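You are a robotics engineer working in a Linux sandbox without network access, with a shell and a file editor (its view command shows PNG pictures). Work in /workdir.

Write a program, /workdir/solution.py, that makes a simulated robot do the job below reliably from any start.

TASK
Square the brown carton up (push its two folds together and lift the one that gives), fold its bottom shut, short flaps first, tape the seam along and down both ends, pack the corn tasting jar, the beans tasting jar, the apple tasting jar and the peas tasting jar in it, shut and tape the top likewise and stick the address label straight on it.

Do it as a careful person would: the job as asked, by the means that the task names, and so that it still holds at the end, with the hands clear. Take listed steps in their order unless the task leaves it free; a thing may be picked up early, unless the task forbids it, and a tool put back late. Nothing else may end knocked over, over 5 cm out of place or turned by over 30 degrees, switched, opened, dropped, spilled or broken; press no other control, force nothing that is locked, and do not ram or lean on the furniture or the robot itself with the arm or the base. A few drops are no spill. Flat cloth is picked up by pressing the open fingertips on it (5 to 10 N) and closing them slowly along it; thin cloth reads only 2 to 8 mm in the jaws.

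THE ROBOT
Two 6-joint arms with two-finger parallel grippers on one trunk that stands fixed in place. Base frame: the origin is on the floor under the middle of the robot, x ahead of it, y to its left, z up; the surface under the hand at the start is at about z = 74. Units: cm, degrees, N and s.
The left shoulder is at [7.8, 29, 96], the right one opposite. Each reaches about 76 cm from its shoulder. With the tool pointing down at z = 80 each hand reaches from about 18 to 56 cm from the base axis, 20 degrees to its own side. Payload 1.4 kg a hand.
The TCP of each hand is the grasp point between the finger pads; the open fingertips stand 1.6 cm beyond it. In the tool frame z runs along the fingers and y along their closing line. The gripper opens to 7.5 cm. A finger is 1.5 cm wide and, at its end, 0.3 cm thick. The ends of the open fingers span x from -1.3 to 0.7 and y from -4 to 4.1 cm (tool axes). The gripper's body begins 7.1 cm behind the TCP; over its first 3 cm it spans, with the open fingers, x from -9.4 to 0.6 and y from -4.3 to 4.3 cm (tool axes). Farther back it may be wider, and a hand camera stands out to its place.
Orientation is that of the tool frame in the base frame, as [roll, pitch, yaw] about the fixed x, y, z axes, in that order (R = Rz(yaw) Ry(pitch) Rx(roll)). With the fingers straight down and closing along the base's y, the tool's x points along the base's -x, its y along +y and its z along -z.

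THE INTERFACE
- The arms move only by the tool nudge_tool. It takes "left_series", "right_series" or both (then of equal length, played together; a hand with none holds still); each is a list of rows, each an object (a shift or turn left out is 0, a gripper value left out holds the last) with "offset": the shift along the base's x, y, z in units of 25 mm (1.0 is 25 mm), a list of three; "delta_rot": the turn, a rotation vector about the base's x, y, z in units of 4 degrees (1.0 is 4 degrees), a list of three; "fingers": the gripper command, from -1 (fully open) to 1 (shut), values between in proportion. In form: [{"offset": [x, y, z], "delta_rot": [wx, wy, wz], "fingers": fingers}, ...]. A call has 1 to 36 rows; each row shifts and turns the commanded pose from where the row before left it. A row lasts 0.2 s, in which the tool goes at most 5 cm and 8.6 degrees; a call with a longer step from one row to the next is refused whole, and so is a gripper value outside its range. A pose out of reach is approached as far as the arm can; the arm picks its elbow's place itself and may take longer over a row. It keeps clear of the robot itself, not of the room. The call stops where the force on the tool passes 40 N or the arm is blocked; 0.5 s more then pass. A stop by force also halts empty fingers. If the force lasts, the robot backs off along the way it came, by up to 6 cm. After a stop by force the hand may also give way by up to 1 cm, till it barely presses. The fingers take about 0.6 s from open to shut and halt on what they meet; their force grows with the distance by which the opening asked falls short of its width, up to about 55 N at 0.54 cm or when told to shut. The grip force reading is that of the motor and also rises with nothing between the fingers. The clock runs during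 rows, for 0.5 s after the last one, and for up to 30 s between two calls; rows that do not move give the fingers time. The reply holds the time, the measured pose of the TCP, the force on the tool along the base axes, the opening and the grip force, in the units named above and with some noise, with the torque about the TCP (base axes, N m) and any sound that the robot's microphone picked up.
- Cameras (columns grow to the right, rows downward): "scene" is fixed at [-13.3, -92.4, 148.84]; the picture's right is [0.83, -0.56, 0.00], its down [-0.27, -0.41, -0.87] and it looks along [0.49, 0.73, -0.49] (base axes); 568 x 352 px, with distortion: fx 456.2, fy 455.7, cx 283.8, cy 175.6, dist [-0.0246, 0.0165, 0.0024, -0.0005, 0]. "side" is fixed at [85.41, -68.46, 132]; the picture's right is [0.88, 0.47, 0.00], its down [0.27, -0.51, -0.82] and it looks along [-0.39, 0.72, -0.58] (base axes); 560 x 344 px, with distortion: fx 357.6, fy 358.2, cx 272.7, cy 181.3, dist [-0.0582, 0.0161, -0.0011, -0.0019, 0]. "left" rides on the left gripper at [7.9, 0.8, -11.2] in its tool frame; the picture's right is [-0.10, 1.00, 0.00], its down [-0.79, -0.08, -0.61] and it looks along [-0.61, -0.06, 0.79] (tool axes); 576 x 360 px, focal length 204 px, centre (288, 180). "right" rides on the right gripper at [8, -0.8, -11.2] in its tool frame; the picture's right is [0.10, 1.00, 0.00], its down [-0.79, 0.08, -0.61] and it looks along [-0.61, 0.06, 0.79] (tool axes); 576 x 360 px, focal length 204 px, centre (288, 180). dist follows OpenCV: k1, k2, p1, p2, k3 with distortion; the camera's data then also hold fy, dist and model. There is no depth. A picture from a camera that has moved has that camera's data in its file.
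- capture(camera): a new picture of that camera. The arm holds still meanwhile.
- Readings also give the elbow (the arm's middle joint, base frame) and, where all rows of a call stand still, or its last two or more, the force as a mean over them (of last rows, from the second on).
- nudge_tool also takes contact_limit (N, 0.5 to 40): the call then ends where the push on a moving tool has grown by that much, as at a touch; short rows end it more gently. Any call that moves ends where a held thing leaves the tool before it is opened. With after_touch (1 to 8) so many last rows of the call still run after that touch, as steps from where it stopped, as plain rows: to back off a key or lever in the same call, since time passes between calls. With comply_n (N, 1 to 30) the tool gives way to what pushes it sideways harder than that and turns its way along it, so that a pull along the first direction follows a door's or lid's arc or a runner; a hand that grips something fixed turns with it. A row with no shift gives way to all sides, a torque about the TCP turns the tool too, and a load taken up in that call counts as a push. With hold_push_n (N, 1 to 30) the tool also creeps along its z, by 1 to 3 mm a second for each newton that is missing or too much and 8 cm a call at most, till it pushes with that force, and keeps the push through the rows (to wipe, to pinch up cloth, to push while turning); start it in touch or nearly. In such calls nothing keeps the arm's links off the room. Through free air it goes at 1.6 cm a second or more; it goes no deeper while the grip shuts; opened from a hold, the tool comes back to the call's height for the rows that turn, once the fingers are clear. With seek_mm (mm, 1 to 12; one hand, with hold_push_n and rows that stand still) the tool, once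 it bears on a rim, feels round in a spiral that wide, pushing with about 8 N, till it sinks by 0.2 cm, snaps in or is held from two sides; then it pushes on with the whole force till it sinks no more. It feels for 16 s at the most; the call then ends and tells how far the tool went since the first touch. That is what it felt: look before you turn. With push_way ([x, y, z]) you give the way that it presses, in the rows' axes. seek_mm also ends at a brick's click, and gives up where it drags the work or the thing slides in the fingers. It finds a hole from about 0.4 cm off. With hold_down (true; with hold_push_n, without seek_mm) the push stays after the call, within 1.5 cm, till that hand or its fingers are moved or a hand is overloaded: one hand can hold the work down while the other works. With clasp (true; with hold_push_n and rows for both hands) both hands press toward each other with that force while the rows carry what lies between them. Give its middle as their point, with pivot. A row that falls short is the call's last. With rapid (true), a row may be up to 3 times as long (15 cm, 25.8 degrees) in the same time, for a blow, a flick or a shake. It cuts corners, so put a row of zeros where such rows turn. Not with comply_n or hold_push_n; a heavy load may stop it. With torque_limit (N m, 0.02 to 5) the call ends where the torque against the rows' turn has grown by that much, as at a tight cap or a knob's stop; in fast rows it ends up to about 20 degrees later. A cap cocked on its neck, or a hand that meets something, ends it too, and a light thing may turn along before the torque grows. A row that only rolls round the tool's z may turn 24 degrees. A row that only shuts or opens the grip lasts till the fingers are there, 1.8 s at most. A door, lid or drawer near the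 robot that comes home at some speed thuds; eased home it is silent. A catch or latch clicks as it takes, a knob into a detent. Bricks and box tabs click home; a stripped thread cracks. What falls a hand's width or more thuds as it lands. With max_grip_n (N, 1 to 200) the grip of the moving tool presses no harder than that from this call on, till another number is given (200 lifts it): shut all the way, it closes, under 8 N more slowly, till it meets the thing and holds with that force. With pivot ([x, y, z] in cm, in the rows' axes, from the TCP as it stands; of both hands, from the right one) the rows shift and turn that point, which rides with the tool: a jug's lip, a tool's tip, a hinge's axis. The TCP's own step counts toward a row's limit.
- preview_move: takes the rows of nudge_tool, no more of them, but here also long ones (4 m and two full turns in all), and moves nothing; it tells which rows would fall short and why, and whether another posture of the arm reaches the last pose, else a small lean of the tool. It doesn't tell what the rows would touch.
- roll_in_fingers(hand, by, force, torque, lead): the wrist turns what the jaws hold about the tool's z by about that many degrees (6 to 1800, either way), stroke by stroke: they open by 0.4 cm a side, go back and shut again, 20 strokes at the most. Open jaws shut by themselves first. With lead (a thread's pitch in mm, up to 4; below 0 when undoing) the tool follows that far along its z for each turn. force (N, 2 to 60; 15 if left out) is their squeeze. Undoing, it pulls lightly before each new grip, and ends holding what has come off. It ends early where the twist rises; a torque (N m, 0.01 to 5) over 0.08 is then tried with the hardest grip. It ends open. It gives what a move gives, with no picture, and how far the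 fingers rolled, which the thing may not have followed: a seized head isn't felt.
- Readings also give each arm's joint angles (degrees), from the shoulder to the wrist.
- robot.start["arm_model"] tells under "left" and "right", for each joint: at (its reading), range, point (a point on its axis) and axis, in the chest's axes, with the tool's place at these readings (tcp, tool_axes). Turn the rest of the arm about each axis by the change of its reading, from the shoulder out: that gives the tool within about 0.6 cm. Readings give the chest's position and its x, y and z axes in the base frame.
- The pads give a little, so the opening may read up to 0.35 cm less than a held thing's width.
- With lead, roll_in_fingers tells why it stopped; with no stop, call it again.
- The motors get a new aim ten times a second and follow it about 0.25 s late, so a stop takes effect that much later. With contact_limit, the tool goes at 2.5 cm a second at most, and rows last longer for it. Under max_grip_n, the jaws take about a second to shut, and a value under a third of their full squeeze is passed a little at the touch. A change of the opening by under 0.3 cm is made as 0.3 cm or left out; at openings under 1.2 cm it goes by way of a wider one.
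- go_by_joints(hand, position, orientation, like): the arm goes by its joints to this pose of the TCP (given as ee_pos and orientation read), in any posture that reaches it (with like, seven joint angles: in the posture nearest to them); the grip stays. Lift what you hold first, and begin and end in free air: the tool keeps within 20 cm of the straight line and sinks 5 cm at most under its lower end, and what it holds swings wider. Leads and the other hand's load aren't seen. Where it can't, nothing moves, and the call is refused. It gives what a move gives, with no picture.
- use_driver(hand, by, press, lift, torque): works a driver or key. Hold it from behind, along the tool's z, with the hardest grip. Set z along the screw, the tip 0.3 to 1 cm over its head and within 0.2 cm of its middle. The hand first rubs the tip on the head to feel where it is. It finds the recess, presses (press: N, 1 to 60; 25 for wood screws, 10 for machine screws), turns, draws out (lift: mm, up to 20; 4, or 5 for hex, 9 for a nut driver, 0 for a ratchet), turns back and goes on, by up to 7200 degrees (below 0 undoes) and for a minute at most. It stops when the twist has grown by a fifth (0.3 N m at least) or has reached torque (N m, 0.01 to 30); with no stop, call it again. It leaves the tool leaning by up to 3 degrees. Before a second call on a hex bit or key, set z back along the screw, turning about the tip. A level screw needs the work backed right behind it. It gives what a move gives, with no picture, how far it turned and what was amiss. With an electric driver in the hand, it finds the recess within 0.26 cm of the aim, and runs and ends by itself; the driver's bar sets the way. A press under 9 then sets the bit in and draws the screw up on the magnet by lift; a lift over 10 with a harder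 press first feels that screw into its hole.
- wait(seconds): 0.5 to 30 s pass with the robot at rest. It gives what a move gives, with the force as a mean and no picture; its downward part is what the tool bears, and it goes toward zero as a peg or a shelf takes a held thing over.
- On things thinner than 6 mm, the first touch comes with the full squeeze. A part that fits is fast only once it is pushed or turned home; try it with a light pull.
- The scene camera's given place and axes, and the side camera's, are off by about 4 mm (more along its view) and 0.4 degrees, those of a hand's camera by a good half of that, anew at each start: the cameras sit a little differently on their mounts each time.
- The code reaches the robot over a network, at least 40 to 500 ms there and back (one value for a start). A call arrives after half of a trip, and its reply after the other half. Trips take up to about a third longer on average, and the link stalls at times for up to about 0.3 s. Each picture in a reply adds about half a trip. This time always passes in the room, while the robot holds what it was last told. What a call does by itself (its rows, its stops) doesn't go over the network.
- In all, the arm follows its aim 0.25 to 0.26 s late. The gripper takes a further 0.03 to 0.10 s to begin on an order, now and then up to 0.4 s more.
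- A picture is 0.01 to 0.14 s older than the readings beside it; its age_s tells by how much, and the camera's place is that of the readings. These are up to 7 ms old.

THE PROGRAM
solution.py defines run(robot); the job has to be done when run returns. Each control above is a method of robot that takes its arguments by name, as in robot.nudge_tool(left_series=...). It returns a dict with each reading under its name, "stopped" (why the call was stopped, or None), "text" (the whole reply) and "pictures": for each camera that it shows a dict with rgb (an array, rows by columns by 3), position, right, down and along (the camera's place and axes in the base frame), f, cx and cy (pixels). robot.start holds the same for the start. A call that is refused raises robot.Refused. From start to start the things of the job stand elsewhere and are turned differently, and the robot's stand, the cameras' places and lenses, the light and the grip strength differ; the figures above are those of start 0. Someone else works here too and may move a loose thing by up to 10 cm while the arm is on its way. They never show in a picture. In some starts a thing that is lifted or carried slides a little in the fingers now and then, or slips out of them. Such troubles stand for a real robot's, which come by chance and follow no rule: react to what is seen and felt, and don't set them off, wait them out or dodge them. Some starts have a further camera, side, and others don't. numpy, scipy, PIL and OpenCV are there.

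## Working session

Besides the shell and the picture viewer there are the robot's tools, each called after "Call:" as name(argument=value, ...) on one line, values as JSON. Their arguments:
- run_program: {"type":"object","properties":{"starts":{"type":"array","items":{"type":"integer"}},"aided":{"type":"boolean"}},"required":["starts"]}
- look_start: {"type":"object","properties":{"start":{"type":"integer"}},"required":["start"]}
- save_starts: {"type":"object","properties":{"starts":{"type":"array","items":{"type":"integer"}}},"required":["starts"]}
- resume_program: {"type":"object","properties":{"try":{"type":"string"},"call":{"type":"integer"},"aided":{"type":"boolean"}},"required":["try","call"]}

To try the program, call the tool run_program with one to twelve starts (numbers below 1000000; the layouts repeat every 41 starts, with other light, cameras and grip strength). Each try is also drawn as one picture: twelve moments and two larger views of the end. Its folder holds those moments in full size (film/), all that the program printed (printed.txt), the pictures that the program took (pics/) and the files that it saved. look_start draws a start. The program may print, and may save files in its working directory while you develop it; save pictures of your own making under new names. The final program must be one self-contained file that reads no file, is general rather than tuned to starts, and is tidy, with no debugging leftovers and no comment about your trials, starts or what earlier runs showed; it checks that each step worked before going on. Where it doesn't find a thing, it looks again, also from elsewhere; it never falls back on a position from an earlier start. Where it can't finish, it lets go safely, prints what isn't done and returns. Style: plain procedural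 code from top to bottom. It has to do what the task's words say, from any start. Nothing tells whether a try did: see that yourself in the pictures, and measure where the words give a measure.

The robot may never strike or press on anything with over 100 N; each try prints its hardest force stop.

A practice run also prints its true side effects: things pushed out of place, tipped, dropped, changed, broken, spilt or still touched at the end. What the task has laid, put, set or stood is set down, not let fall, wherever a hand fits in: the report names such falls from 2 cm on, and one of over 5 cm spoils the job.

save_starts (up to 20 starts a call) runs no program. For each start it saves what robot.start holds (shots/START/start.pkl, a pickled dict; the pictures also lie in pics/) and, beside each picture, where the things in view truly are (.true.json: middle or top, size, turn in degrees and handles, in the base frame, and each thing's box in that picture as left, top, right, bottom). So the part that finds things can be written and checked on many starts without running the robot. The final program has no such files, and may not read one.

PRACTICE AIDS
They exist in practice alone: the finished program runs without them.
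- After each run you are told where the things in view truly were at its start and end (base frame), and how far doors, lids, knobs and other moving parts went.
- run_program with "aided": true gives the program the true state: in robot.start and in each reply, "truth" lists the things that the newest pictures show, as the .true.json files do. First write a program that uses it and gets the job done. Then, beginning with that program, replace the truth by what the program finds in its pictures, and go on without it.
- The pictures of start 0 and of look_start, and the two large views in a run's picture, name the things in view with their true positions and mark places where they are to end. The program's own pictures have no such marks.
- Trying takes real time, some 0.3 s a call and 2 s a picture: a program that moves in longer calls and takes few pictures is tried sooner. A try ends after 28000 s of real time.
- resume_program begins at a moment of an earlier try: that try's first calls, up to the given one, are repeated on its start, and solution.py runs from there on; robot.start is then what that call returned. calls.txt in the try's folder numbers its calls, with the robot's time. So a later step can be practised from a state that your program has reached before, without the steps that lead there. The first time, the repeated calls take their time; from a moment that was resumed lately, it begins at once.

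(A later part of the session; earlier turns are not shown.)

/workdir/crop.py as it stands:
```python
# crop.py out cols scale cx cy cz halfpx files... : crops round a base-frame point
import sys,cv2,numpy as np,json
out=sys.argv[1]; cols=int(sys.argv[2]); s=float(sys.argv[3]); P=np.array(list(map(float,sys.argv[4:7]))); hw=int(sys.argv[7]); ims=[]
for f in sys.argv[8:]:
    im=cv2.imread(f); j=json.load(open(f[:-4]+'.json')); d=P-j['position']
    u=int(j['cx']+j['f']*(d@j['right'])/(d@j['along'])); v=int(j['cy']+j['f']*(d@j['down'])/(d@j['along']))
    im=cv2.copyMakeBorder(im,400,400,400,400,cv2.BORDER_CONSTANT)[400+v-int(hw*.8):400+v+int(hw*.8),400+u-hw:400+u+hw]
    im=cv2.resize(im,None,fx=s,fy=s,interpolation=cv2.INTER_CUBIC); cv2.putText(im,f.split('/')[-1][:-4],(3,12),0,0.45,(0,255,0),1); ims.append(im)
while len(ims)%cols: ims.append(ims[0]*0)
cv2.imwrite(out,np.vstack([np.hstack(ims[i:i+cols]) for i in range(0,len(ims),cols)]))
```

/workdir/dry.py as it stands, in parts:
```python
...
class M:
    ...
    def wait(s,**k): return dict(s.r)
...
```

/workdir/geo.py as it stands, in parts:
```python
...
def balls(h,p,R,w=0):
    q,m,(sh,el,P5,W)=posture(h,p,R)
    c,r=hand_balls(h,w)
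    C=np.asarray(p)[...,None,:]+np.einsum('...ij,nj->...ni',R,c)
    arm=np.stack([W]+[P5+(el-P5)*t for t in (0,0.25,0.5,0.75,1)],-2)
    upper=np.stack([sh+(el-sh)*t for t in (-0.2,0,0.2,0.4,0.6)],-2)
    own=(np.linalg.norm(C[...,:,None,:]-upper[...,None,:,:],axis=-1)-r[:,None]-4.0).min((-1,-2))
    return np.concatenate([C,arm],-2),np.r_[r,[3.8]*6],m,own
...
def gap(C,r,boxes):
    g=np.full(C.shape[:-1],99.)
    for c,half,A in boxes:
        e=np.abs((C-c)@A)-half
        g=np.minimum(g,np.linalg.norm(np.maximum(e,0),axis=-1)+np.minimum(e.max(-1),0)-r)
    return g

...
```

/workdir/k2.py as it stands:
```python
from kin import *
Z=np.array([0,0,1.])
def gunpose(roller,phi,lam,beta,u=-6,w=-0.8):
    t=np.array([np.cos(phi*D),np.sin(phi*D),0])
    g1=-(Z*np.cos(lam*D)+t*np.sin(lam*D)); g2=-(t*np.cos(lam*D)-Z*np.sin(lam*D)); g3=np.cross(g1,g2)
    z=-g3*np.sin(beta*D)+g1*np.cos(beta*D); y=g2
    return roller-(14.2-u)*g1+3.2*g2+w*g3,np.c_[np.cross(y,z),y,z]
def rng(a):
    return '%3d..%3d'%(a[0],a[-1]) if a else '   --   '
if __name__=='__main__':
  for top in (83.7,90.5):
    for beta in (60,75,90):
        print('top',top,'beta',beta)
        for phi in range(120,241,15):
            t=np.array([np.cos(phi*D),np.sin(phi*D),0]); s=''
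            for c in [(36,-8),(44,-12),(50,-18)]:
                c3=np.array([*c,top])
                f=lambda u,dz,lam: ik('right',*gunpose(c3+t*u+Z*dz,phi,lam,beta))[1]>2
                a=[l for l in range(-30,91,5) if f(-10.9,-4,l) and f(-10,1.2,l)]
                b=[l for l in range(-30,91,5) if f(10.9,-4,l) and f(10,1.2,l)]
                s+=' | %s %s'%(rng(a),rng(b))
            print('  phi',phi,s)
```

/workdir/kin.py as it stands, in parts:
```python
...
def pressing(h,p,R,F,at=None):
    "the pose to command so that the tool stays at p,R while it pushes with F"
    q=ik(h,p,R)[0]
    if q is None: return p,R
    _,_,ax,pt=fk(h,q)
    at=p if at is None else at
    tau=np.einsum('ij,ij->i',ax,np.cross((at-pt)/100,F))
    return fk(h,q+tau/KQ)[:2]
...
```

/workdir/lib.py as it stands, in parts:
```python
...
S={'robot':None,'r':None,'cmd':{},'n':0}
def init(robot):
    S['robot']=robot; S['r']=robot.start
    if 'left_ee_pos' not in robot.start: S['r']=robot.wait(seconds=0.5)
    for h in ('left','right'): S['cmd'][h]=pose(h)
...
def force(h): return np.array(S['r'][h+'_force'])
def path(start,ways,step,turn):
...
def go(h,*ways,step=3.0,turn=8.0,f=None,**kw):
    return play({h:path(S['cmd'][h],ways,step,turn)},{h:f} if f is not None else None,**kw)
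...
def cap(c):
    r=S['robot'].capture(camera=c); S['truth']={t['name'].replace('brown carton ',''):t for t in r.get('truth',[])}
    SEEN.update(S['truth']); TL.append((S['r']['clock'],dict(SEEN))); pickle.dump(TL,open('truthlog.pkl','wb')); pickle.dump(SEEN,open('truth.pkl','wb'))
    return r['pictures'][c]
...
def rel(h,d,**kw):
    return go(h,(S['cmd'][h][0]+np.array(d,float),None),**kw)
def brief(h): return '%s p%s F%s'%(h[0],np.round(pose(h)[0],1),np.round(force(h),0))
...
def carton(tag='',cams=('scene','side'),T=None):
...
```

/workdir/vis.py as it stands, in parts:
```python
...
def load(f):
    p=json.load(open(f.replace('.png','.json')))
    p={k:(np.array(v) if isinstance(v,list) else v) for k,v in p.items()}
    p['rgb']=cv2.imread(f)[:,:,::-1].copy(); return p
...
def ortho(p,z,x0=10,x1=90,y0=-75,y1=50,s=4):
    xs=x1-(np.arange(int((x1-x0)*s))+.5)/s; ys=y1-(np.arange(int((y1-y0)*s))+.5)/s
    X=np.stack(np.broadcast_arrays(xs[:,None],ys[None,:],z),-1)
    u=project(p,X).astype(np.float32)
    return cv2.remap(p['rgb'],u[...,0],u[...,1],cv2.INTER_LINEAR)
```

Call:
resume_program(try="041_start0", call=8, aided=true)

```text
start 0: the program ran to its end; ended at 88 s after 32 calls; force stops 0; side effects: gift gun is still touched; picture: runs/042_start0/film.png
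truly, at the start (base frame, cm): corn tasting jar middle [47.7, 7.6, 77.9], turned 75.0 degrees; brown carton inside top [49.9, -12.7, 81.1], turned -87.0 degrees; beans tasting jar middle [50.0, 16.2, 77.9], turned 75.0 degrees; apple tasting jar middle [39.4, 9.8, 77.9], turned 75.0 degrees; peas tasting jar middle [41.7, 18.5, 77.9], turned 75.0 degrees; address label middle [60.7, 15.8, 81.5], turned -85.0 degrees; brown carton left bottom flap middle [46.2, -10.1, 74.8], turned to 0.0 degrees (shut 90.0, open 0.0); brown carton front bottom flap middle [45.9, -12.9, 74.2], turned to 0.0 degrees (shut 90.0, open 0.0); tasting jar board middle [44.7, 13.0, 74.4], turned 75.0 degrees; brown carton left wall middle [53.8, -9.7, 74.8], turned to 2.0 degrees (shut 90.0, open 0.0); brown carton back bottom flap middle [46.5, -26.3, 75.0], turned to 0.0 degrees (shut 90.0, open 0.0); brown carton right bottom flap middle [47.0, -29.1, 74.4], turned to -0.0 degrees (shut 90.0, open 0.0); brown carton back wall middle [54.5, -26.0, 75.0], turned to 178.0 degrees (shut 90.0, open 0.0); brown carton left top flap middle [61.4, -9.4, 74.8], turned to 0.0 degrees (shut 90.0, open 0.0); brown carton right wall middle [54.6, -28.8, 74.4], turned to 2.0 degrees (shut 90.0, open 0.0); brown carton front top flap middle [61.9, -12.2, 74.2], turned to 0.0 degrees (shut 90.0, open 0.0)
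truly, at the end (base frame, cm): corn tasting jar middle [47.7, 7.6, 77.9], turned 75.0 degrees; brown carton inside top [49.9, -12.7, 81.1], turned -87.0 degrees; beans tasting jar middle [50.0, 16.2, 77.9], turned 75.0 degrees; apple tasting jar middle [39.4, 9.8, 77.9], turned 75.0 degrees; peas tasting jar middle [41.7, 18.5, 77.9], turned 75.0 degrees; address label middle [60.7, 15.8, 81.5], turned -85.0 degrees; red tape gun middle [53.9, -20.0, 95.6], turned 4.0 degrees; brown carton left bottom flap middle [46.2, -10.1, 74.8], turned to 0.0 degrees (shut 90.0, open 0.0); brown carton front bottom flap middle [45.9, -12.9, 74.2], turned to 0.0 degrees (shut 90.0, open 0.0); brown carton left wall middle [53.8, -9.7, 74.8], turned to 2.0 degrees (shut 90.0, open 0.0); brown carton left top flap middle [61.4, -9.4, 74.8], turned to 0.0 degrees (shut 90.0, open 0.0); tasting jar board middle [44.7, 13.0, 74.4], turned 75.0 degrees; brown carton front top flap middle [61.9, -12.2, 74.2], turned to 0.0 degrees (shut 90.0, open 0.0); brown carton back bottom flap middle [46.5, -26.3, 75.0], turned to 0.5 degrees (shut 90.0, open 0.0); brown carton back wall middle [54.5, -26.0, 75.0], turned to 178.0 degrees (shut 90.0, open 0.0); brown carton right bottom flap middle [47.0, -29.1, 74.4], turned to -0.1 degrees (shut 90.0, open 0.0)
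truly, parts that move: brown carton left bottom flap turns from 90 (shut) to 0 (open) degrees: 0 at the start, 0 to 0 on the way, 0 at the end; brown carton front bottom flap turns from 90 (shut) to 0 (open) degrees: 0 at the start, 0 to 0 on the way, 0 at the end; brown carton left wall turns from 90 (shut) to 0 (open) degrees: 2 at the start, 2 to 2 on the way, 2 at the end; brown carton back bottom flap turns from 90 (shut) to 0 (open) degrees: 0 at the start, 0 to 0.5 on the way, 0.5 at the end; brown carton right bottom flap turns from 90 (shut) to 0 (open) degrees: -0 at the start, -0.1 to -0 on the way, -0.1 at the end; brown carton back wall turns from 90 (shut) to 0 (open) degrees: 178 at the start, 178 to 178 on the way, 178 at the end; brown carton left top flap turns from 90 (shut) to 0 (open) degrees: 0 at the start, 0 to 0 on the way, 0 at the end; brown carton right wall turns from 90 (shut) to 0 (open) degrees: 2 at the start, 2 to 2 on the way, 2 at the end
35 r p[ 46.7 -19.1  94.2] F[-0.  0.  7.]
rolled [44.1, -19.9, 90.6] r p[ 39.1 -19.2  94.2] F[2. 0. 6.] [-0.11, -0.85, -0.02] []
lift [44.1, -19.8, 95.1] r p[ 39.2 -19.1  99.1] F[-0.  0. -5.] [-0.02, 0.29, -0.02] []
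10 r p[ 53.8 -19.3  97. ] F[ 1. -2.  7.]
rolled [49.4, -19.7, 91.5] r p[ 46.1 -19.3  96.8] F[ 2. -1.  7.] [-0.17, -0.27, 0.04] []
lift [48.9, -19.8, 95.5] r p[ 46.  -19.1 101.4] F[ 0. -1. -5.] [0.05, 0.16, -0.01] []
60 r p[ 42.3 -19.2  89.1] F[-0.  0.  2.]
rolled [40.7, -20.0, 87.6] r p[ 34.6 -19.3  89. ] F[ 1. -1.  0.] [-0.09, -0.58, 0.01] []
lift [40.7, -19.9, 92.4] r p[ 34.7 -19.2  93.8] F[-0.  0. -4.] [-0.03, 0.3, -0.05] []
25 r p[ 42.4 -19.3  95.9] F[ 0. -0.  5.]
rolled [53.4, -19.9, 91.4] r p[ 49.3 -19.2  96. ] F[-3.  1.  5.] [-0.14, -0.16, 0.01] []
lift [53.9, -20.0, 95.6] r p[ 49.8 -19.1 100.6] F[-0. -1. -4.] [0.0, 0.26, 0.0] []
```

```bash
cd /workdir && P=runs/042_start0/pics; python crop.py tmp/a.png 4 2.5 50 -20 82 80 $(ls $P/*side.png | tail -8)
```

```text
(no output)
```

View /workdir/tmp/a.png

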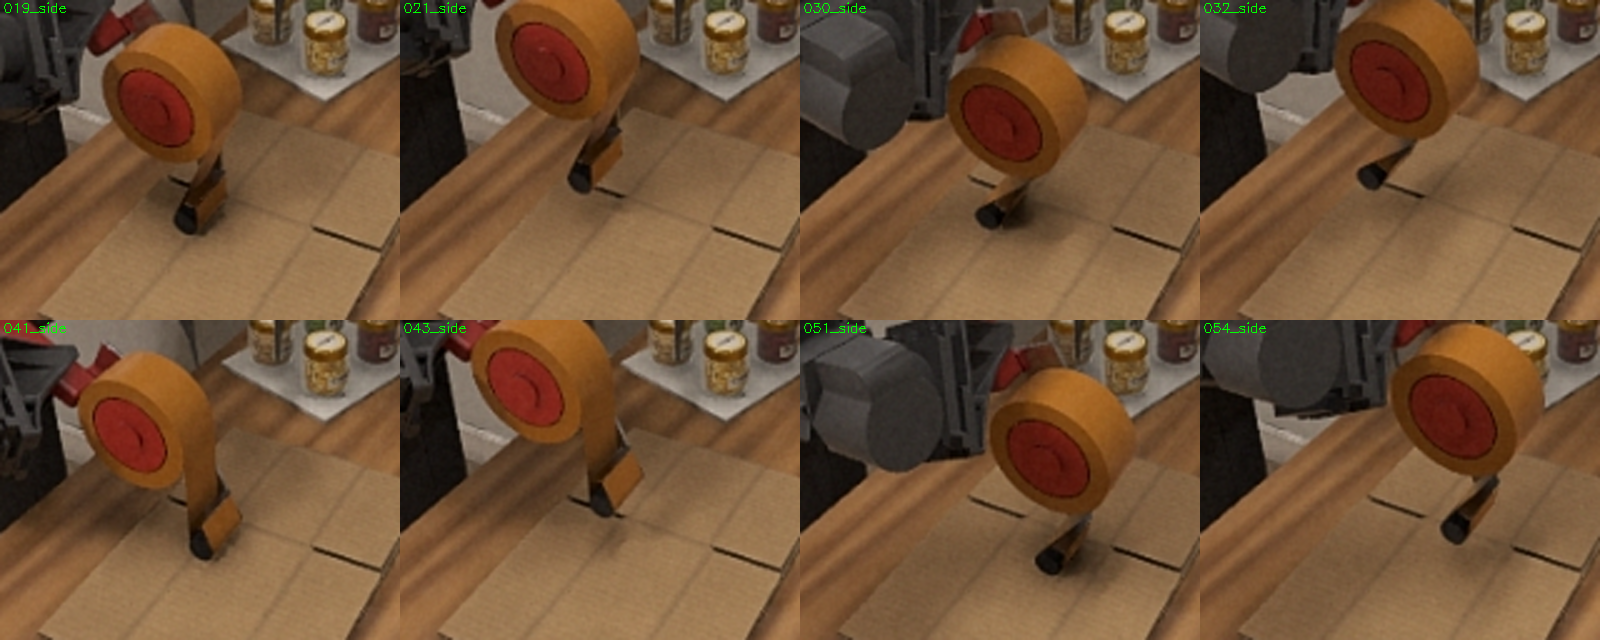

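```bash
cd /workdir && cat > solution.py <<'E'
import sys; sys.path.insert(0,'/workdir')
from lib import *
from k2 import gunpose
def run(robot):
    init(robot)
    def G(x,z,lam,F=(0,0,0)):
        r=np.array([x,-10.6,z]); p,R=gunpose(r,180,lam,60)
        return pressing('right',*pressing('right',p,R,np.array([0,0,4.3]),at=r+[-4,0,11]),np.array(F,float),at=r)
    def look(tag,cams=('scene',)):
        for c in cams: cap(c)
        g=S['truth'].get('red tape gun')
        print(tag,g and g['centre'],brief('right'),S['r']['right_wrist_torque'],force('left'),[n for n in S['truth'] if ('tape' in n or 'seam' in n) and 'gun' not in n])
    rel('left',[0,0,-1.0])
    go('right',G(60.5,87.5,17),step=1,turn=3); look('off')
    go('right',G(58.3,87.5,17),step=0.4); look('near')
    go('right',G(58.3,87.5,17,(-5,0,0)),step=0.3,turn=1); look('p5')
    go('right',G(58.3,87.5,17,(-9,0,0)),step=0.3,turn=1); S['r']=robot.wait(seconds=1.5); look('p9'); carton('wall',('scene',))
    go('right',G(58.3,90,17,(-8,0,0)),step=0.3); look('up')
    go('right',G(57.9,91,20,(-6,0,-6)),G(57,91.4,25,(0,0,-12)),step=0.3,turn=2); look('edge')
    go('right',G(53,91.4,40,(0,0,-14)),step=0.4,turn=2); look('top')
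    go('right',G(49,91.4,45,(0,0,-14)),step=0.4,turn=2); look('top')
    go('right',G(49,91.4,45),G(49,95,45),step=0.4,turn=2); look('lift',('side','scene'))
E
python dry.py 039 235
```

```text
dry: ok
```

Call:
resume_program(try="039_start13", call=235, aided=true)

```text
start 13: the program ran to its end; ended at 343 s after 22 calls; force stops 0; side effects: gift back bottom is still touched; gift front bottom is still touched; gift gun is still touched; picture: runs/043_start13/film.png
truly, at the start (base frame, cm): brown carton middle [32.4, 1.0, 74.2], turned -92.0 degrees; corn tasting jar middle [22.3, 36.4, 77.9], turned -96.0 degrees; brown carton inside top [28.4, 1.1, 81.1], turned -92.0 degrees; beans tasting jar middle [21.3, 27.4, 77.9], turned -96.0 degrees; apple tasting jar middle [30.9, 35.4, 77.9], turned -96.0 degrees; peas tasting jar middle [29.9, 26.5, 77.9], turned -96.0 degrees; address label middle [45.7, 21.6, 81.5], turned -101.0 degrees; brown carton left bottom flap middle [24.9, 4.0, 74.8], turned to 0.0 degrees (shut 90.0, open 0.0); brown carton left wall middle [32.5, 3.7, 74.8], turned to 2.0 degrees (shut 90.0, open 0.0); brown carton front bottom flap middle [24.4, 1.3, 74.2], turned to 0.0 degrees (shut 90.0, open 0.0); brown carton left top flap middle [40.1, 3.4, 74.8], turned to 0.0 degrees (shut 90.0, open 0.0); brown carton back bottom flap middle [23.9, -12.2, 75.0], turned to 0.0 degrees (shut 90.0, open 0.0); brown carton back wall middle [31.9, -12.5, 75.0], turned to 178.0 degrees (shut 90.0, open 0.0); brown carton front top flap middle [40.4, 0.7, 74.2], turned to 0.0 degrees (shut 90.0, open 0.0); tasting jar board middle [26.1, 31.4, 74.4], turned -96.0 degrees; brown carton back top flap middle [39.9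, -12.8, 75.0], turned to 0.0 degrees (shut 90.0, open 0.0)
truly, at the end (base frame, cm): brown carton middle [39.0, -4.2, 85.4], turned -177.0 degrees; corn tasting jar middle [22.3, 36.4, 77.9], turned -96.0 degrees; brown carton inside top [39.4, -11.1, 89.4], turned -177.0 degrees; beans tasting jar middle [21.3, 27.4, 77.9], turned -96.0 degrees; apple tasting jar middle [30.9, 35.4, 77.9], turned -96.0 degrees; peas tasting jar middle [29.9, 26.5, 77.9], turned -96.0 degrees; address label middle [45.7, 21.6, 81.5], turned -101.0 degrees; brown carton back bottom flap middle [39.0, -14.6, 89.9], turned to 90.4 degrees (shut 90.0, open 0.0); brown carton front bottom flap middle [39.2, -7.6, 90.0], turned to 88.6 degrees (shut 90.0, open 0.0); brown carton left bottom flap middle [45.4, -10.6, 89.4], turned to 93.5 degrees (shut 90.0, open 0.0); brown carton right bottom flap middle [32.9, -11.6, 89.4], turned to 92.8 degrees (shut 90.0, open 0.0); brown carton back wall middle [39.2, -18.0, 85.4], turned to 92.5 degrees (shut 90.0, open 0.0); red tape gun middle [46.4, -12.3, 102.6], turned -8.0 degrees; brown carton left wall middle [48.8, -10.6, 85.4], turned to 87.5 degrees (shut 90.0, open 0.0); brown carton right wall middle [29.5, -11.6, 85.4], turned to 87.5 degrees (shut 90.0, open 0.0); brown carton back top flap middle [39.2, -18.0, 77.4], turned to 1.0 degrees (shut 90.0, open 0.0)
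truly, parts that move: brown carton left bottom flap turns from 90 (shut) to 0 (open) degrees: 0 at the start, 0 to 93.5 on the way, 93.5 at the end; brown carton left wall turns from 90 (shut) to 0 (open) degrees: 2 at the start, 2 to 87.6 on the way, 87.5 at the end; brown carton front bottom flap turns from 90 (shut) to 0 (open) degrees: 0 at the start, 0 to 90.4 on the way, 88.6 at the end; brown carton left top flap turns from 90 (shut) to 0 (open) degrees: 0 at the start, 0 to 0 on the way, 0 at the end; brown carton back bottom flap turns from 90 (shut) to 0 (open) degrees: 0 at the start, 0 to 90.4 on the way, 90.4 at the end; brown carton back wall turns from 90 (shut) to 0 (open) degrees: 178 at the start, 92.4 to 178 on the way, 92.5 at the end; brown carton front top flap turns from 90 (shut) to 0 (open) degrees: 0 at the start, 0 to 0 on the way, 0 at the end; brown carton back top flap turns from 90 (shut) to 0 (open) degrees: 0 at the start, 0 to 3.6 on the way, 1 at the end
off [61.3, -10.7, 103.1] r p[ 57.7  -9.6 108.8] F[-5. -0. -6.] [0.02, 0.17, -0.03] [0.2 0.3 8.4] []
near [59.4, -10.7, 103.0] r p[ 55.7  -9.7 108.7] F[ 6. -0. -3.] [0.02, 0.03, -0.03] [0.5 0.2 8.2] []
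p5 [59.0, -10.6, 103.0] r p[ 55.5  -9.5 108.7] F[ 2.  0. -5.] [0.05, -0.45, 0.03] [-0.3  0.1  9. ] []
  NOTE 325.8 ['heard: rip']
p9 [57.6, -10.5, 102.2] r p[ 54.7  -9.4 108.2] F[ 5. -1. -4.] [0.01, -0.48, 0.04] [-0.2  0.9  8.5] []
wall O [ 43.6 -10.5  85.4] a [-0.99 -0.11 -0.  ] c [ 0.  0. -1.] sh 87 B: l94 r93 f90 b90 T: r0
up [57.5, -10.4, 105.0] r p[ 54.7  -9.4 111. ] F[-2.  0. -4.] [-0.1, -0.28, 0.01] [-1.   0.   8.4] []
edge [55.4, -11.5, 103.7] r p[ 51.8 -10.  109.2] F[ 4. -1. -3.] [0.08, -0.04, 0.06] [-0.2  0.7  9.1] []
top [48.0, -11.6, 102.6] r p[ 43.2 -10.  106.9] F[ 5. -0. -1.] [0.09, -0.34, -0.02] [-0.1  1.6  8.4] []
  NOTE 342.0 ['right hand out of reach, approached as far as the arm can: row 9 (row 9: the arm would meet the other arm; short by 0.4 cm and 0.0 degrees)', 'the left forearm leant on something, up to 8 N']
top [46.4, -12.3, 102.6] r p[ 41.4 -10.4 106.8] F[13. -2. -0.] [0.09, -0.11, 0.21] [-1.8  0.3 11.4] []
  NOTE 343.0 ['right hand out of reach, approached as far as the arm can: row 1 (row 1: the arm would meet the other arm; short by 0.4 cm and 2.0 degrees)', 'the left forearm leant on something, up to 6 N']
lift [46.4, -12.3, 102.6] r p[ 41.4 -10.4 106.8] F[12. -1. -2.] [0.14, -0.1, 0.19] [-1.8 -0.4 10.5] []
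```

```bash
cd /workdir && P=runs/043_start13/pics; python crop.py tmp/a.png 4 2.0 50 -11 91 100 $(ls $P/*.png | tail -12)
```

```text
(no output)
```

View /workdir/tmp/a.png

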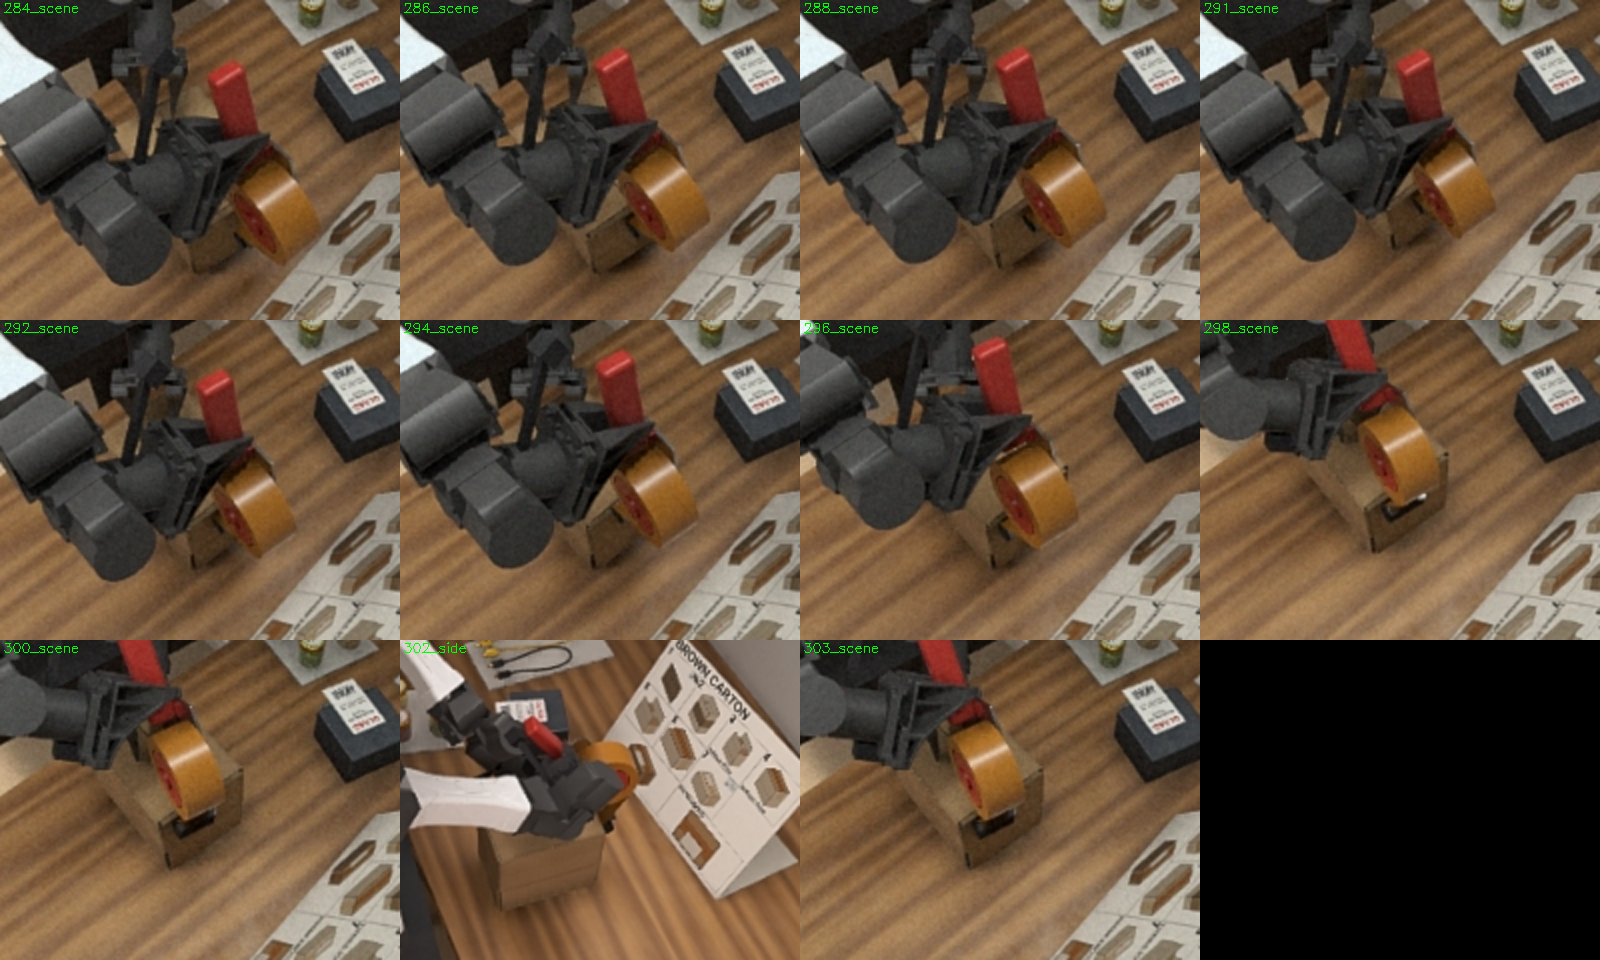

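```bash
cd /workdir && P=runs/043_start13/pics; python crop.py tmp/a.png 4 5.0 55 -11 88 40 $P/{286,288,291,294,296}_scene.png; python crop.py tmp/b.png 4 5.0 50 -11 88 40 $P/{298,300}_scene.png $P/302_side.png; python -c "
import cv2,numpy as np
cv2.imwrite('tmp/a.png',np.vstack([cv2.imread('tmp/a.png'),cv2.imread('tmp/b.png')]))"
```

```text
(no output)
```

View /workdir/tmp/a.png

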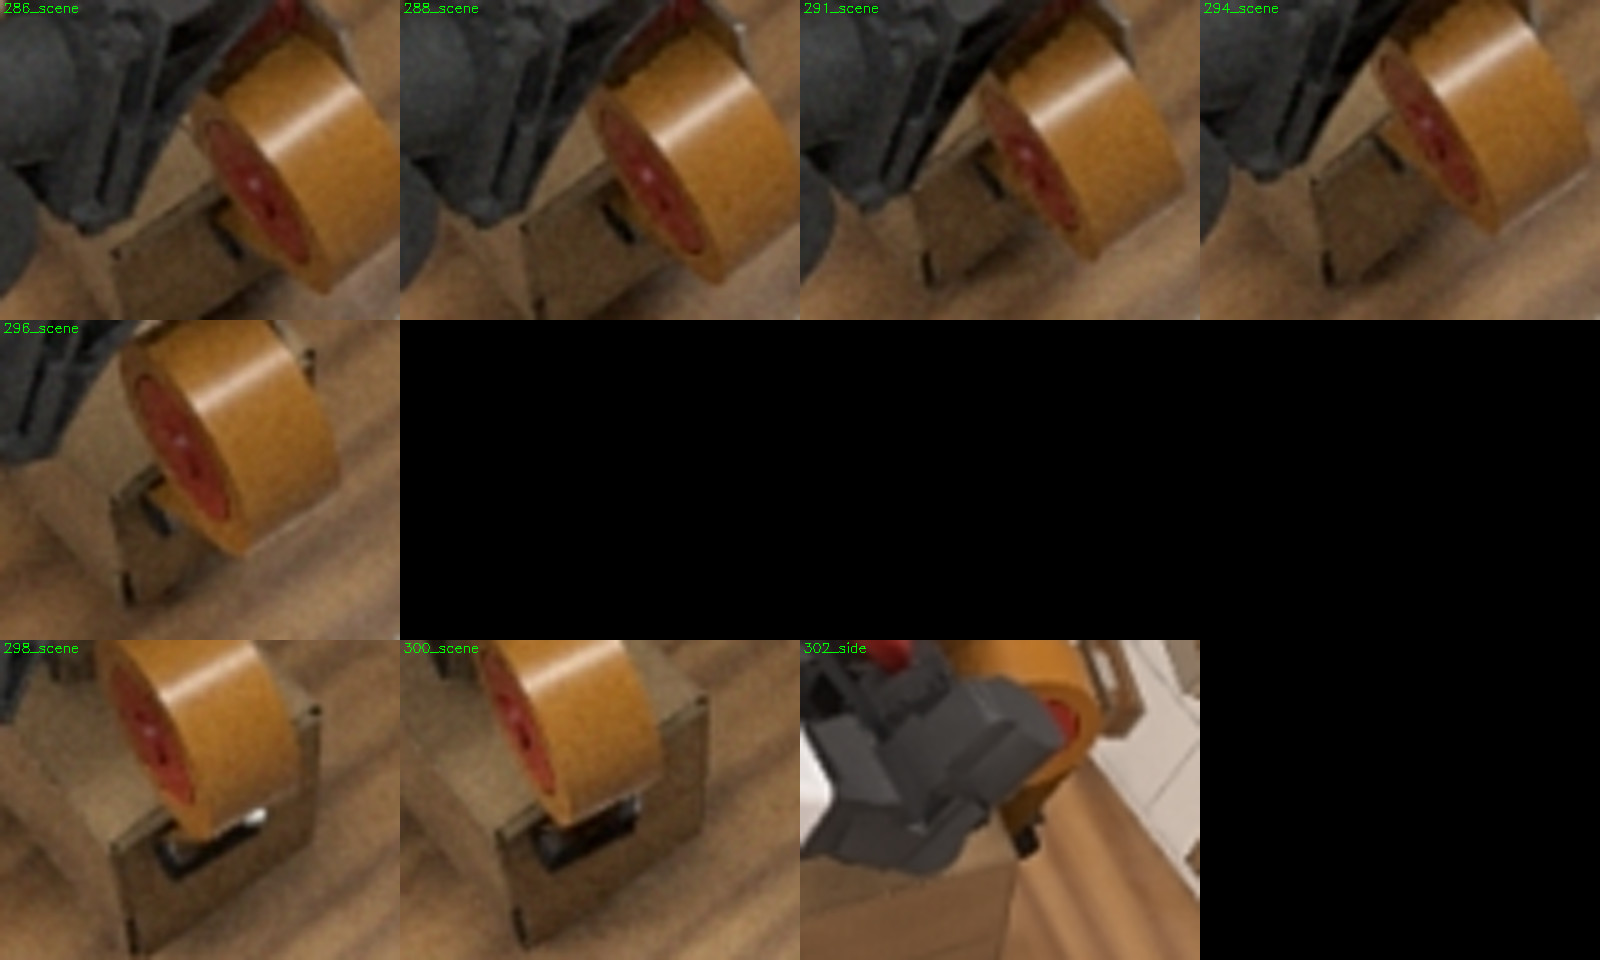

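```bash
cd /workdir && python - <<'E'
from vis import *
ims=[]
for f,z in (('runs/016_start13/pics/037_right.png',74.2),('runs/016_start13/pics/037_right.png',79.8),('runs/016_start13/pics/040_right.png',74.2),('runs/016_start13/pics/040_right.png',79.8)):
    p=load(f); o=ortho(p,z,33,60,-54,-34,20)[:,:,::-1].copy()
    for x in range(34,60,2): cv2.line(o,(0,(60-x)*20),(6,(60-x)*20),(0,255,0)); cv2.putText(o,str(x),(8,(60-x)*20+4),0,0.35,(0,255,0))
    for y in range(-52,-34,2): cv2.line(o,((-34-y)*20,0),((-34-y)*20,6),(0,255,0)); cv2.putText(o,str(y),((-34-y)*20-10,16),0,0.35,(0,255,0))
    ims.append(cv2.convertScaleAbs(o,alpha=1.3,beta=10))
a=np.hstack(ims)
b=cv2.resize(cv2.imread('runs/041_start0/pics/020_left.png')[100:290,210:380],None,fx=2.6,fy=2.6,interpolation=cv2.INTER_CUBIC)
c=cv2.resize(cv2.imread('runs/018_start13/pics/052_left.png')[0:140,100:330],None,fx=3.5,fy=3.5,interpolation=cv2.INTER_CUBIC)
M=np.zeros((a.shape[0]+500,a.shape[1],3),np.uint8); M[:a.shape[0]]=a; M[a.shape[0]:a.shape[0]+b.shape[0],:b.shape[1]]=b; M[a.shape[0]:a.shape[0]+c.shape[0],500:500+c.shape[1]]=cv2.convertScaleAbs(c,alpha=1.4,beta=15)
cv2.imwrite('tmp/a.png',M)
E
```

```text
(no output)
```

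View /workdir/tmp/a.png

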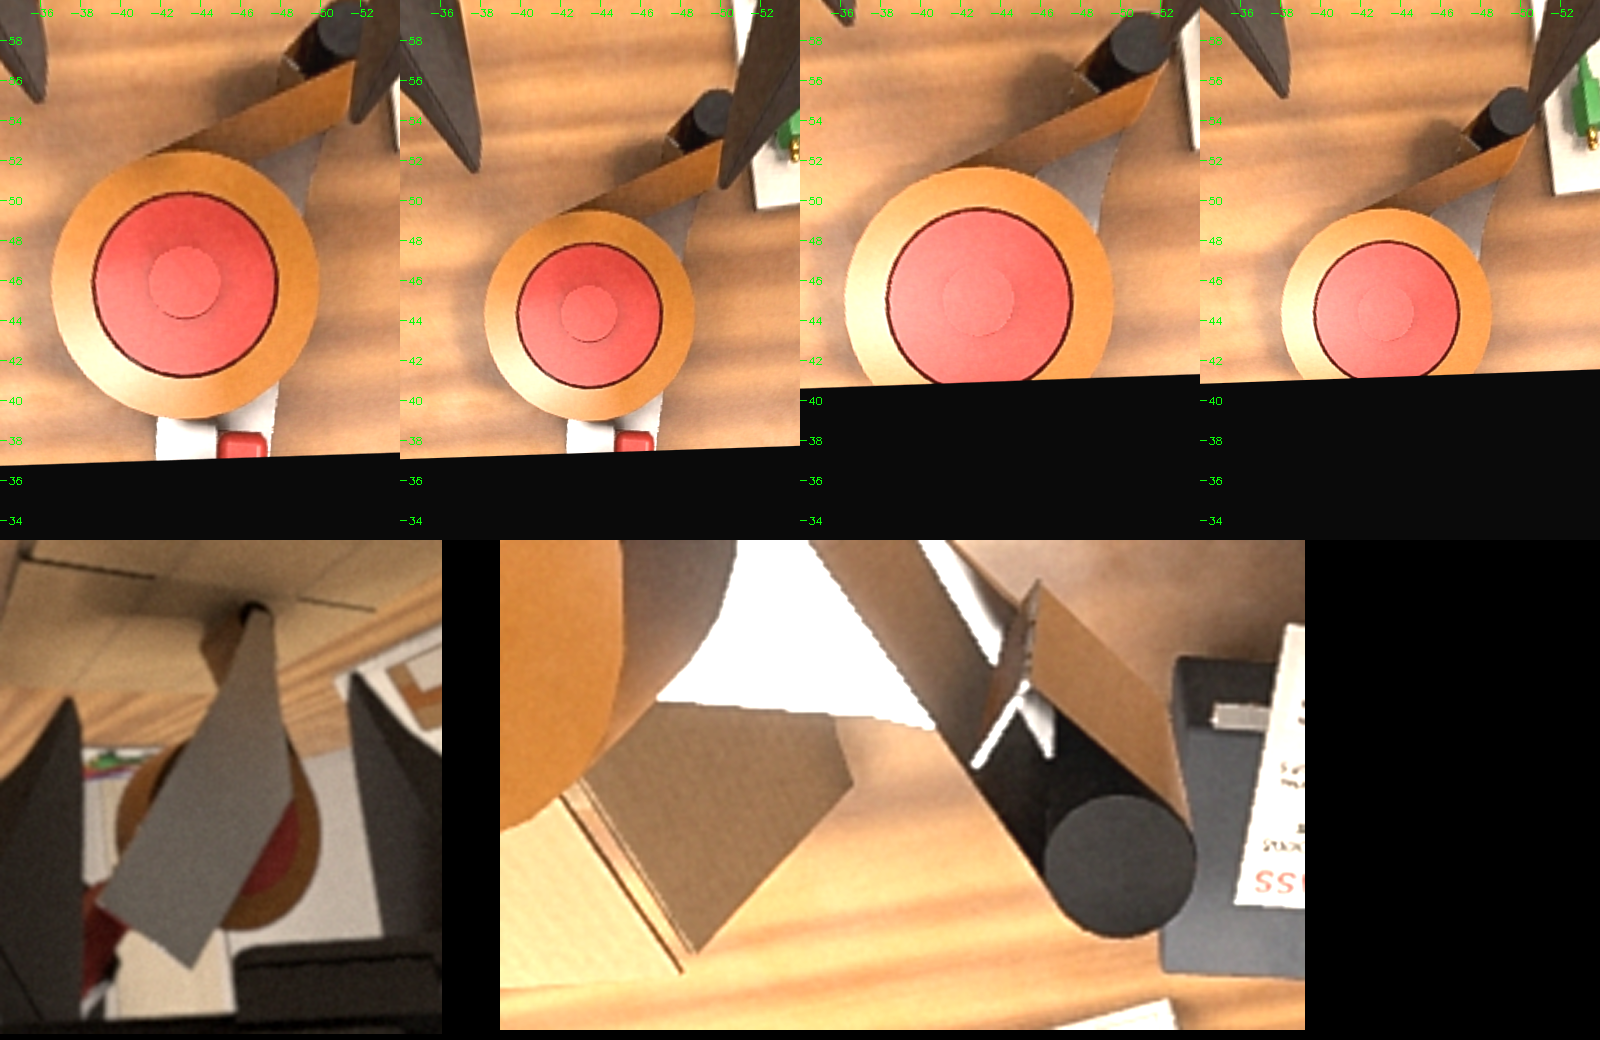

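```bash
cd /workdir && cat > tmp/r.py <<'E'
import sys; sys.path.insert(0,'/workdir')
from k2 import *
import geo
def ok(roller,phi,lam,beta,u):
    p,R=gunpose(roller,phi,lam,beta,u)
    C,r,m,own=geo.balls('right',p[None],R[None],2.4)
    return m[0]>2 and own[0]>0 and geo.gap(C,r,geo.BODY).min()>0
for beta,u in ((60,-6),(75,-6),(90,-8),(60,-4),(45,-5)):
  print('beta',beta,'u',u)
  for phi in (165,180,195,210):
    t=np.array([np.cos(phi*D),np.sin(phi*D),0]); s=''
    for c in [(38,-8),(42,-12),(46,-12),(46,-22)]:
        s+=' |'
        for top in (90.1,83.7):
            c3=np.array([*c,top])
            f=lambda d,dz,lam: ok(c3+t*d+Z*dz,phi,lam,beta,u)
            a=[l for l in range(-30,91,5) if f(-11,-5,l) and f(-11,1.2,l)]
            b=[l for l in range(-30,91,5) if f(11,-5,l) and f(11,1.2,l)]
            s+=' %3s %3s'%(a[0] if a else '--',b[-1] if b else '--')
    print('  phi',phi,s)
E
python tmp/r.py
```

```text
beta 60 u -6
  phi 165  |  50  --  50  -- |  -5  -- -10  -- |  20  --  20  -- |  10  50   5  40
  phi 180  |   0  -5  -5  -5 |  10  50   5  35 |  15  55  10  40 |  25  --  20  50
  phi 195  |  15  55  10  45 |  25  --  20  45 |  30  55  25  55 |  50  --  40  --
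  phi 210  |  35  --  25  -- |  50  --  40  -- |  55  --  45  -- |  --  --  --  --
beta 75 u -6
  phi 165  |  55  --  55  -- |  50  --  50  -- |  50  --  50  -- |   5  45   0  35
  phi 180  | -10  -- -15  -- |   5  45   0  35 |  15  50  10  45 |  40  --  30  --
  phi 195  |  20  50  10  50 |  40  --  30  -- |  45  --  35  -- |  --  --  --  --
  phi 210  |  --  --  --  -- |  --  --  --  -- |  --  --  --  -- |  --  --  --  --
beta 90 u -8
  phi 165  |  --  --  --  -- |  --  --  --  -- |  65  --  --  -- |  70  --  --  --
  phi 180  |  --  --  --  -- |  --  --  --  -- |  --  --  --  -- |  --  --  --  --
  phi 195  |  --  --  --  -- |  --  --  --  -- |  --  --  --  -- |  --  --  --  --
  phi 210  |  --  --  --  -- |  --  --  --  -- |  --  --  --  -- |  --  --  --  --
beta 60 u -4
  phi 165  |  50  --  50  -- |  -5  -- -10  -- |  15  --  15  -- |  10  50   5  35
  phi 180  |   0 -10  -5 -10 |  10  50   5  35 |  15  50  10  40 |  25  55  20  55
  phi 195  |  15  55  10  45 |  25  55  20  50 |  30  60  25  60 |  50  --  40  --
  phi 210  |  30  --  25  40 |  45  --  35  -- |  55  --  45  -- |  --  --  --  --
beta 45 u -5
  phi 165  |  55  --  55  -- |   5  --  -5  -- |  10  --   5  -- |  15  50  10  40
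  phi 180  |  10   0   0   0 |  15  50   5  40 |  20  55  15  45 |  25  60  15  55
  phi 195  |  15  50  10  40 |  25  55  15  50 |  25  70  20  60 |  35  --  25  45
  phi 210  |  25  --  20  45 |  35  --  25  45 |  40  --  30  55 |  55  --  40  --
```

```bash
cd /workdir && cat > solution.py <<'E'
import sys; sys.path.insert(0,'/workdir')
from lib import *
from k2 import gunpose
def run(robot):
    init(robot)
    def G(x,z,lam,F=(0,0,0)):
        r=np.array([x,-11.4,z]); p,R=gunpose(r,180,lam,60)
        return pressing('right',*pressing('right',p,R,np.array([0,0,4.3]),at=r+[-4,0,11]),np.array(F,float),at=r)
    def look(tag,cams=('scene',)):
        for c in cams: cap(c)
        g=S['truth'].get('red tape gun'); w=S['truth'].get('left wall') or S['truth'].get('back wall')
        print(tag,g and g['centre'],w and w['centre'],brief('right'),S['r']['right_wrist_torque'][1],force('left'),[n for n in S['truth'] if ('tape' in n or 'seam' in n) and 'gun' not in n])
    rel('left',[0,0,-0.5]); rel('left',[5.5,0,0],step=0.6); rel('left',[0,0,-0.8],step=0.3); print(brief('left')); carton('held')
    go('right',G(60.5,86.7,16),step=1,turn=3)
    go('right',G(58.3,86.7,16),step=0.4); look('near')
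    go('right',G(58.3,86.7,16,(-3,0,0)),step=0.3,turn=1); look('p3')
    go('right',G(58.3,86.7,16,(-5,0,0)),step=0.3,turn=1); look('p5')
    go('right',G(58.3,88.7,16,(-5,0,0)),step=0.3); look('up')
    go('right',G(58.3,90.5,18,(-5,0,0)),step=0.3); look('up')
    go('right',G(58,91.6,22,(-4,0,0)),step=0.3); look('up')
    go('right',G(56.5,91.4,25,(-3,0,-3)),step=0.3,turn=2); look('edge')
    go('right',G(53,91.3,25,(-3,0,-9)),step=0.4,turn=2); look('top',('side','scene')); carton('top')
E
python dry.py 039 235
```

```text
dry: ok
```

Call:
resume_program(try="039_start13", call=235, aided=true)

```text
start 13: the program ran to its end; ended at 340 s after 25 calls; force stops 0; side effects: gift back bottom is still touched; gift front bottom is still touched; gift gun is still touched; picture: runs/044_start13/film.png
truly, at the start (base frame, cm): brown carton middle [32.4, 1.0, 74.2], turned -92.0 degrees; corn tasting jar middle [22.3, 36.4, 77.9], turned -96.0 degrees; brown carton inside top [28.4, 1.1, 81.1], turned -92.0 degrees; beans tasting jar middle [21.3, 27.4, 77.9], turned -96.0 degrees; apple tasting jar middle [30.9, 35.4, 77.9], turned -96.0 degrees; peas tasting jar middle [29.9, 26.5, 77.9], turned -96.0 degrees; address label middle [45.7, 21.6, 81.5], turned -101.0 degrees; brown carton left bottom flap middle [24.9, 4.0, 74.8], turned to 0.0 degrees (shut 90.0, open 0.0); brown carton left wall middle [32.5, 3.7, 74.8], turned to 2.0 degrees (shut 90.0, open 0.0); brown carton front bottom flap middle [24.4, 1.3, 74.2], turned to 0.0 degrees (shut 90.0, open 0.0); brown carton left top flap middle [40.1, 3.4, 74.8], turned to 0.0 degrees (shut 90.0, open 0.0); brown carton back bottom flap middle [23.9, -12.2, 75.0], turned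 to 0.0 degrees (shut 90.0, open 0.0); brown carton back wall middle [31.9, -12.5, 75.0], turned to 178.0 degrees (shut 90.0, open 0.0); brown carton front top flap middle [40.4, 0.7, 74.2], turned to 0.0 degrees (shut 90.0, open 0.0); tasting jar board middle [26.1, 31.4, 74.4], turned -96.0 degrees; brown carton back top flap middle [39.9, -12.8, 75.0], turned to 0.0 degrees (shut 90.0, open 0.0)
truly, at the end (base frame, cm): brown carton middle [46.1, -4.3, 85.4], turned -179.0 degrees; corn tasting jar middle [22.3, 36.4, 77.9], turned -96.0 degrees; brown carton inside top [46.2, -11.2, 89.4], turned -179.0 degrees; beans tasting jar middle [21.3, 27.4, 77.9], turned -96.0 degrees; apple tasting jar middle [30.9, 35.4, 77.9], turned -96.0 degrees; peas tasting jar middle [29.9, 26.5, 77.9], turned -96.0 degrees; address label middle [45.7, 21.6, 81.5], turned -101.0 degrees; brown carton back bottom flap middle [46.0, -14.7, 89.9], turned to 90.5 degrees (shut 90.0, open 0.0); brown carton front bottom flap middle [46.1, -7.7, 89.9], turned to 90.6 degrees (shut 90.0, open 0.0); brown carton right bottom flap middle [39.8, -11.3, 89.4], turned to 92.9 degrees (shut 90.0, open 0.0); brown carton left bottom flap middle [52.3, -11.1, 89.4], turned to 93.5 degrees (shut 90.0, open 0.0); brown carton back wall middle [46.1, -18.2, 85.4], turned to 90.9 degrees (shut 90.0, open 0.0); red tape gun middle [51.5, -11.4, 106.3], turned 5.0 degrees; brown carton right wall middle [36.4, -11.4, 85.4], turned to 89.1 degrees (shut 90.0, open 0.0); brown carton left wall middle [55.8, -11.1, 85.4], turned to 89.1 degrees (shut 90.0, open 0.0); brown carton back top flap middle [46.1, -18.1, 77.4], turned to 1.5 degrees (shut 90.0, open 0.0)
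truly, parts that move: brown carton left bottom flap turns from 90 (shut) to 0 (open) degrees: 0 at the start, 0 to 93.5 on the way, 93.5 at the end; brown carton left wall turns from 90 (shut) to 0 (open) degrees: 2 at the start, 2 to 89.1 on the way, 89.1 at the end; brown carton front bottom flap turns from 90 (shut) to 0 (open) degrees: 0 at the start, 0 to 90.6 on the way, 90.6 at the end; brown carton left top flap turns from 90 (shut) to 0 (open) degrees: 0 at the start, 0 to 0 on the way, 0 at the end; brown carton back bottom flap turns from 90 (shut) to 0 (open) degrees: 0 at the start, 0 to 90.5 on the way, 90.5 at the end; brown carton back wall turns from 90 (shut) to 0 (open) degrees: 178 at the start, 90.9 to 178 on the way, 90.9 at the end; brown carton front top flap turns from 90 (shut) to 0 (open) degrees: 0 at the start, 0 to 0 on the way, 0 at the end; brown carton back top flap turns from 90 (shut) to 0 (open) degrees: 0 at the start, 0 to 3.6 on the way, 1.5 at the end
l p[ 45.3 -12.   91.6] F[-1.  1.  9.]
held O [ 47.5 -11.5  85.4] a [-1.   -0.01 -0.  ] c [ 0.  0. -1.] sh 87 B: l94 r93 f90 b90 T: b4
near [59.6, -11.4, 102.3] [57.2, -11.4, 85.4] r p[ 56.  -10.4 108. ] F[ 4. -1. -3.] -0.01 [ 0.3 -0.4  9.3] []
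p3 [59.6, -11.5, 102.3] [57.2, -11.4, 85.4] r p[ 56.  -10.4 107.9] F[-2. -0. -5.] -0.4 [ 0.6 -0.7  8.1] []
p5 [59.0, -11.4, 102.0] [55.8, -11.1, 85.4] r p[ 55.7 -10.3 107.8] F[ 0. -0. -5.] -0.37 [-1.1  0.2  8.4] []
up [58.9, -11.4, 104.0] [55.8, -11.1, 85.4] r p[ 55.6 -10.3 109.8] F[-1.  0. -5.] -0.36 [ 0.  -0.1  8.6] []
up [58.0, -11.1, 105.9] [55.8, -11.1, 85.4] r p[ 54.7 -10.2 111.7] F[ 6. -1. -1.] -0.18 [-0.9  1.2  8. ] []
up [56.3, -11.1, 106.5] [55.8, -11.1, 85.4] r p[ 52.9 -10.2 112.3] F[ 5. -1. -3.] 0.22 [ 0.6 -0.1  9. ] []
edge [54.3, -11.2, 106.4] [55.8, -11.1, 85.4] r p[ 50.5 -10.3 111.8] F[ 3. -0. -1.] 0.1 [0.6 0.2 9.4] []
  NOTE 339.9 ['heard: rip']
top [51.5, -11.4, 106.3] [55.8, -11.1, 85.4] r p[ 47.5 -10.4 111.4] F[5. 0. 5.] -0.3 [-3.1  0.6 10.3] []
top O [ 46.1 -11.2  85.4] a [-1.   -0.01 -0.  ] c [ 0. -0. -1.] sh 89 B: l94 r93 f91 b90 T: b2
```

```bash
cd /workdir && P=runs/044_start13/pics; ls $P/*.png | tail -14 | xargs -n1 basename | tr '\n' ' '; python crop.py tmp/a.png 4 5.0 56 -11 89 40 $(ls $P/*.png | tail -11 | head -9); cat runs/044_start13/calls.txt | tail -26 | tr '\n' ';'
```

```text
285_scene.png 286_side.png 289_scene.png 291_scene.png 293_scene.png 295_scene.png 297_scene.png 299_scene.png 301_scene.png 303_side.png 304_scene.png 305_scene.png 306_side.png 235 316.5 s nudge_tool;236 317.3 s nudge_tool;237 319.9 s nudge_tool;238 321.1 s nudge_tool;239 321.2 s capture;240 321.4 s capture;241 322.9 s nudge_tool;242 324.7 s nudge_tool;243 324.8 s capture;244 326.8 s nudge_tool;245 326.9 s capture;246 328.3 s nudge_tool;247 328.4 s capture;248 330.5 s nudge_tool;249 330.6 s capture;250 332.6 s nudge_tool;251 332.7 s capture;252 334.6 s nudge_tool;253 334.7 s capture;254 337.1 s nudge_tool;255 337.2 s capture;256 339.9 s nudge_tool;257 340.0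 s capture;258 340.1 s capture;259 340.2 s capture;260 340.4 s capture;
```

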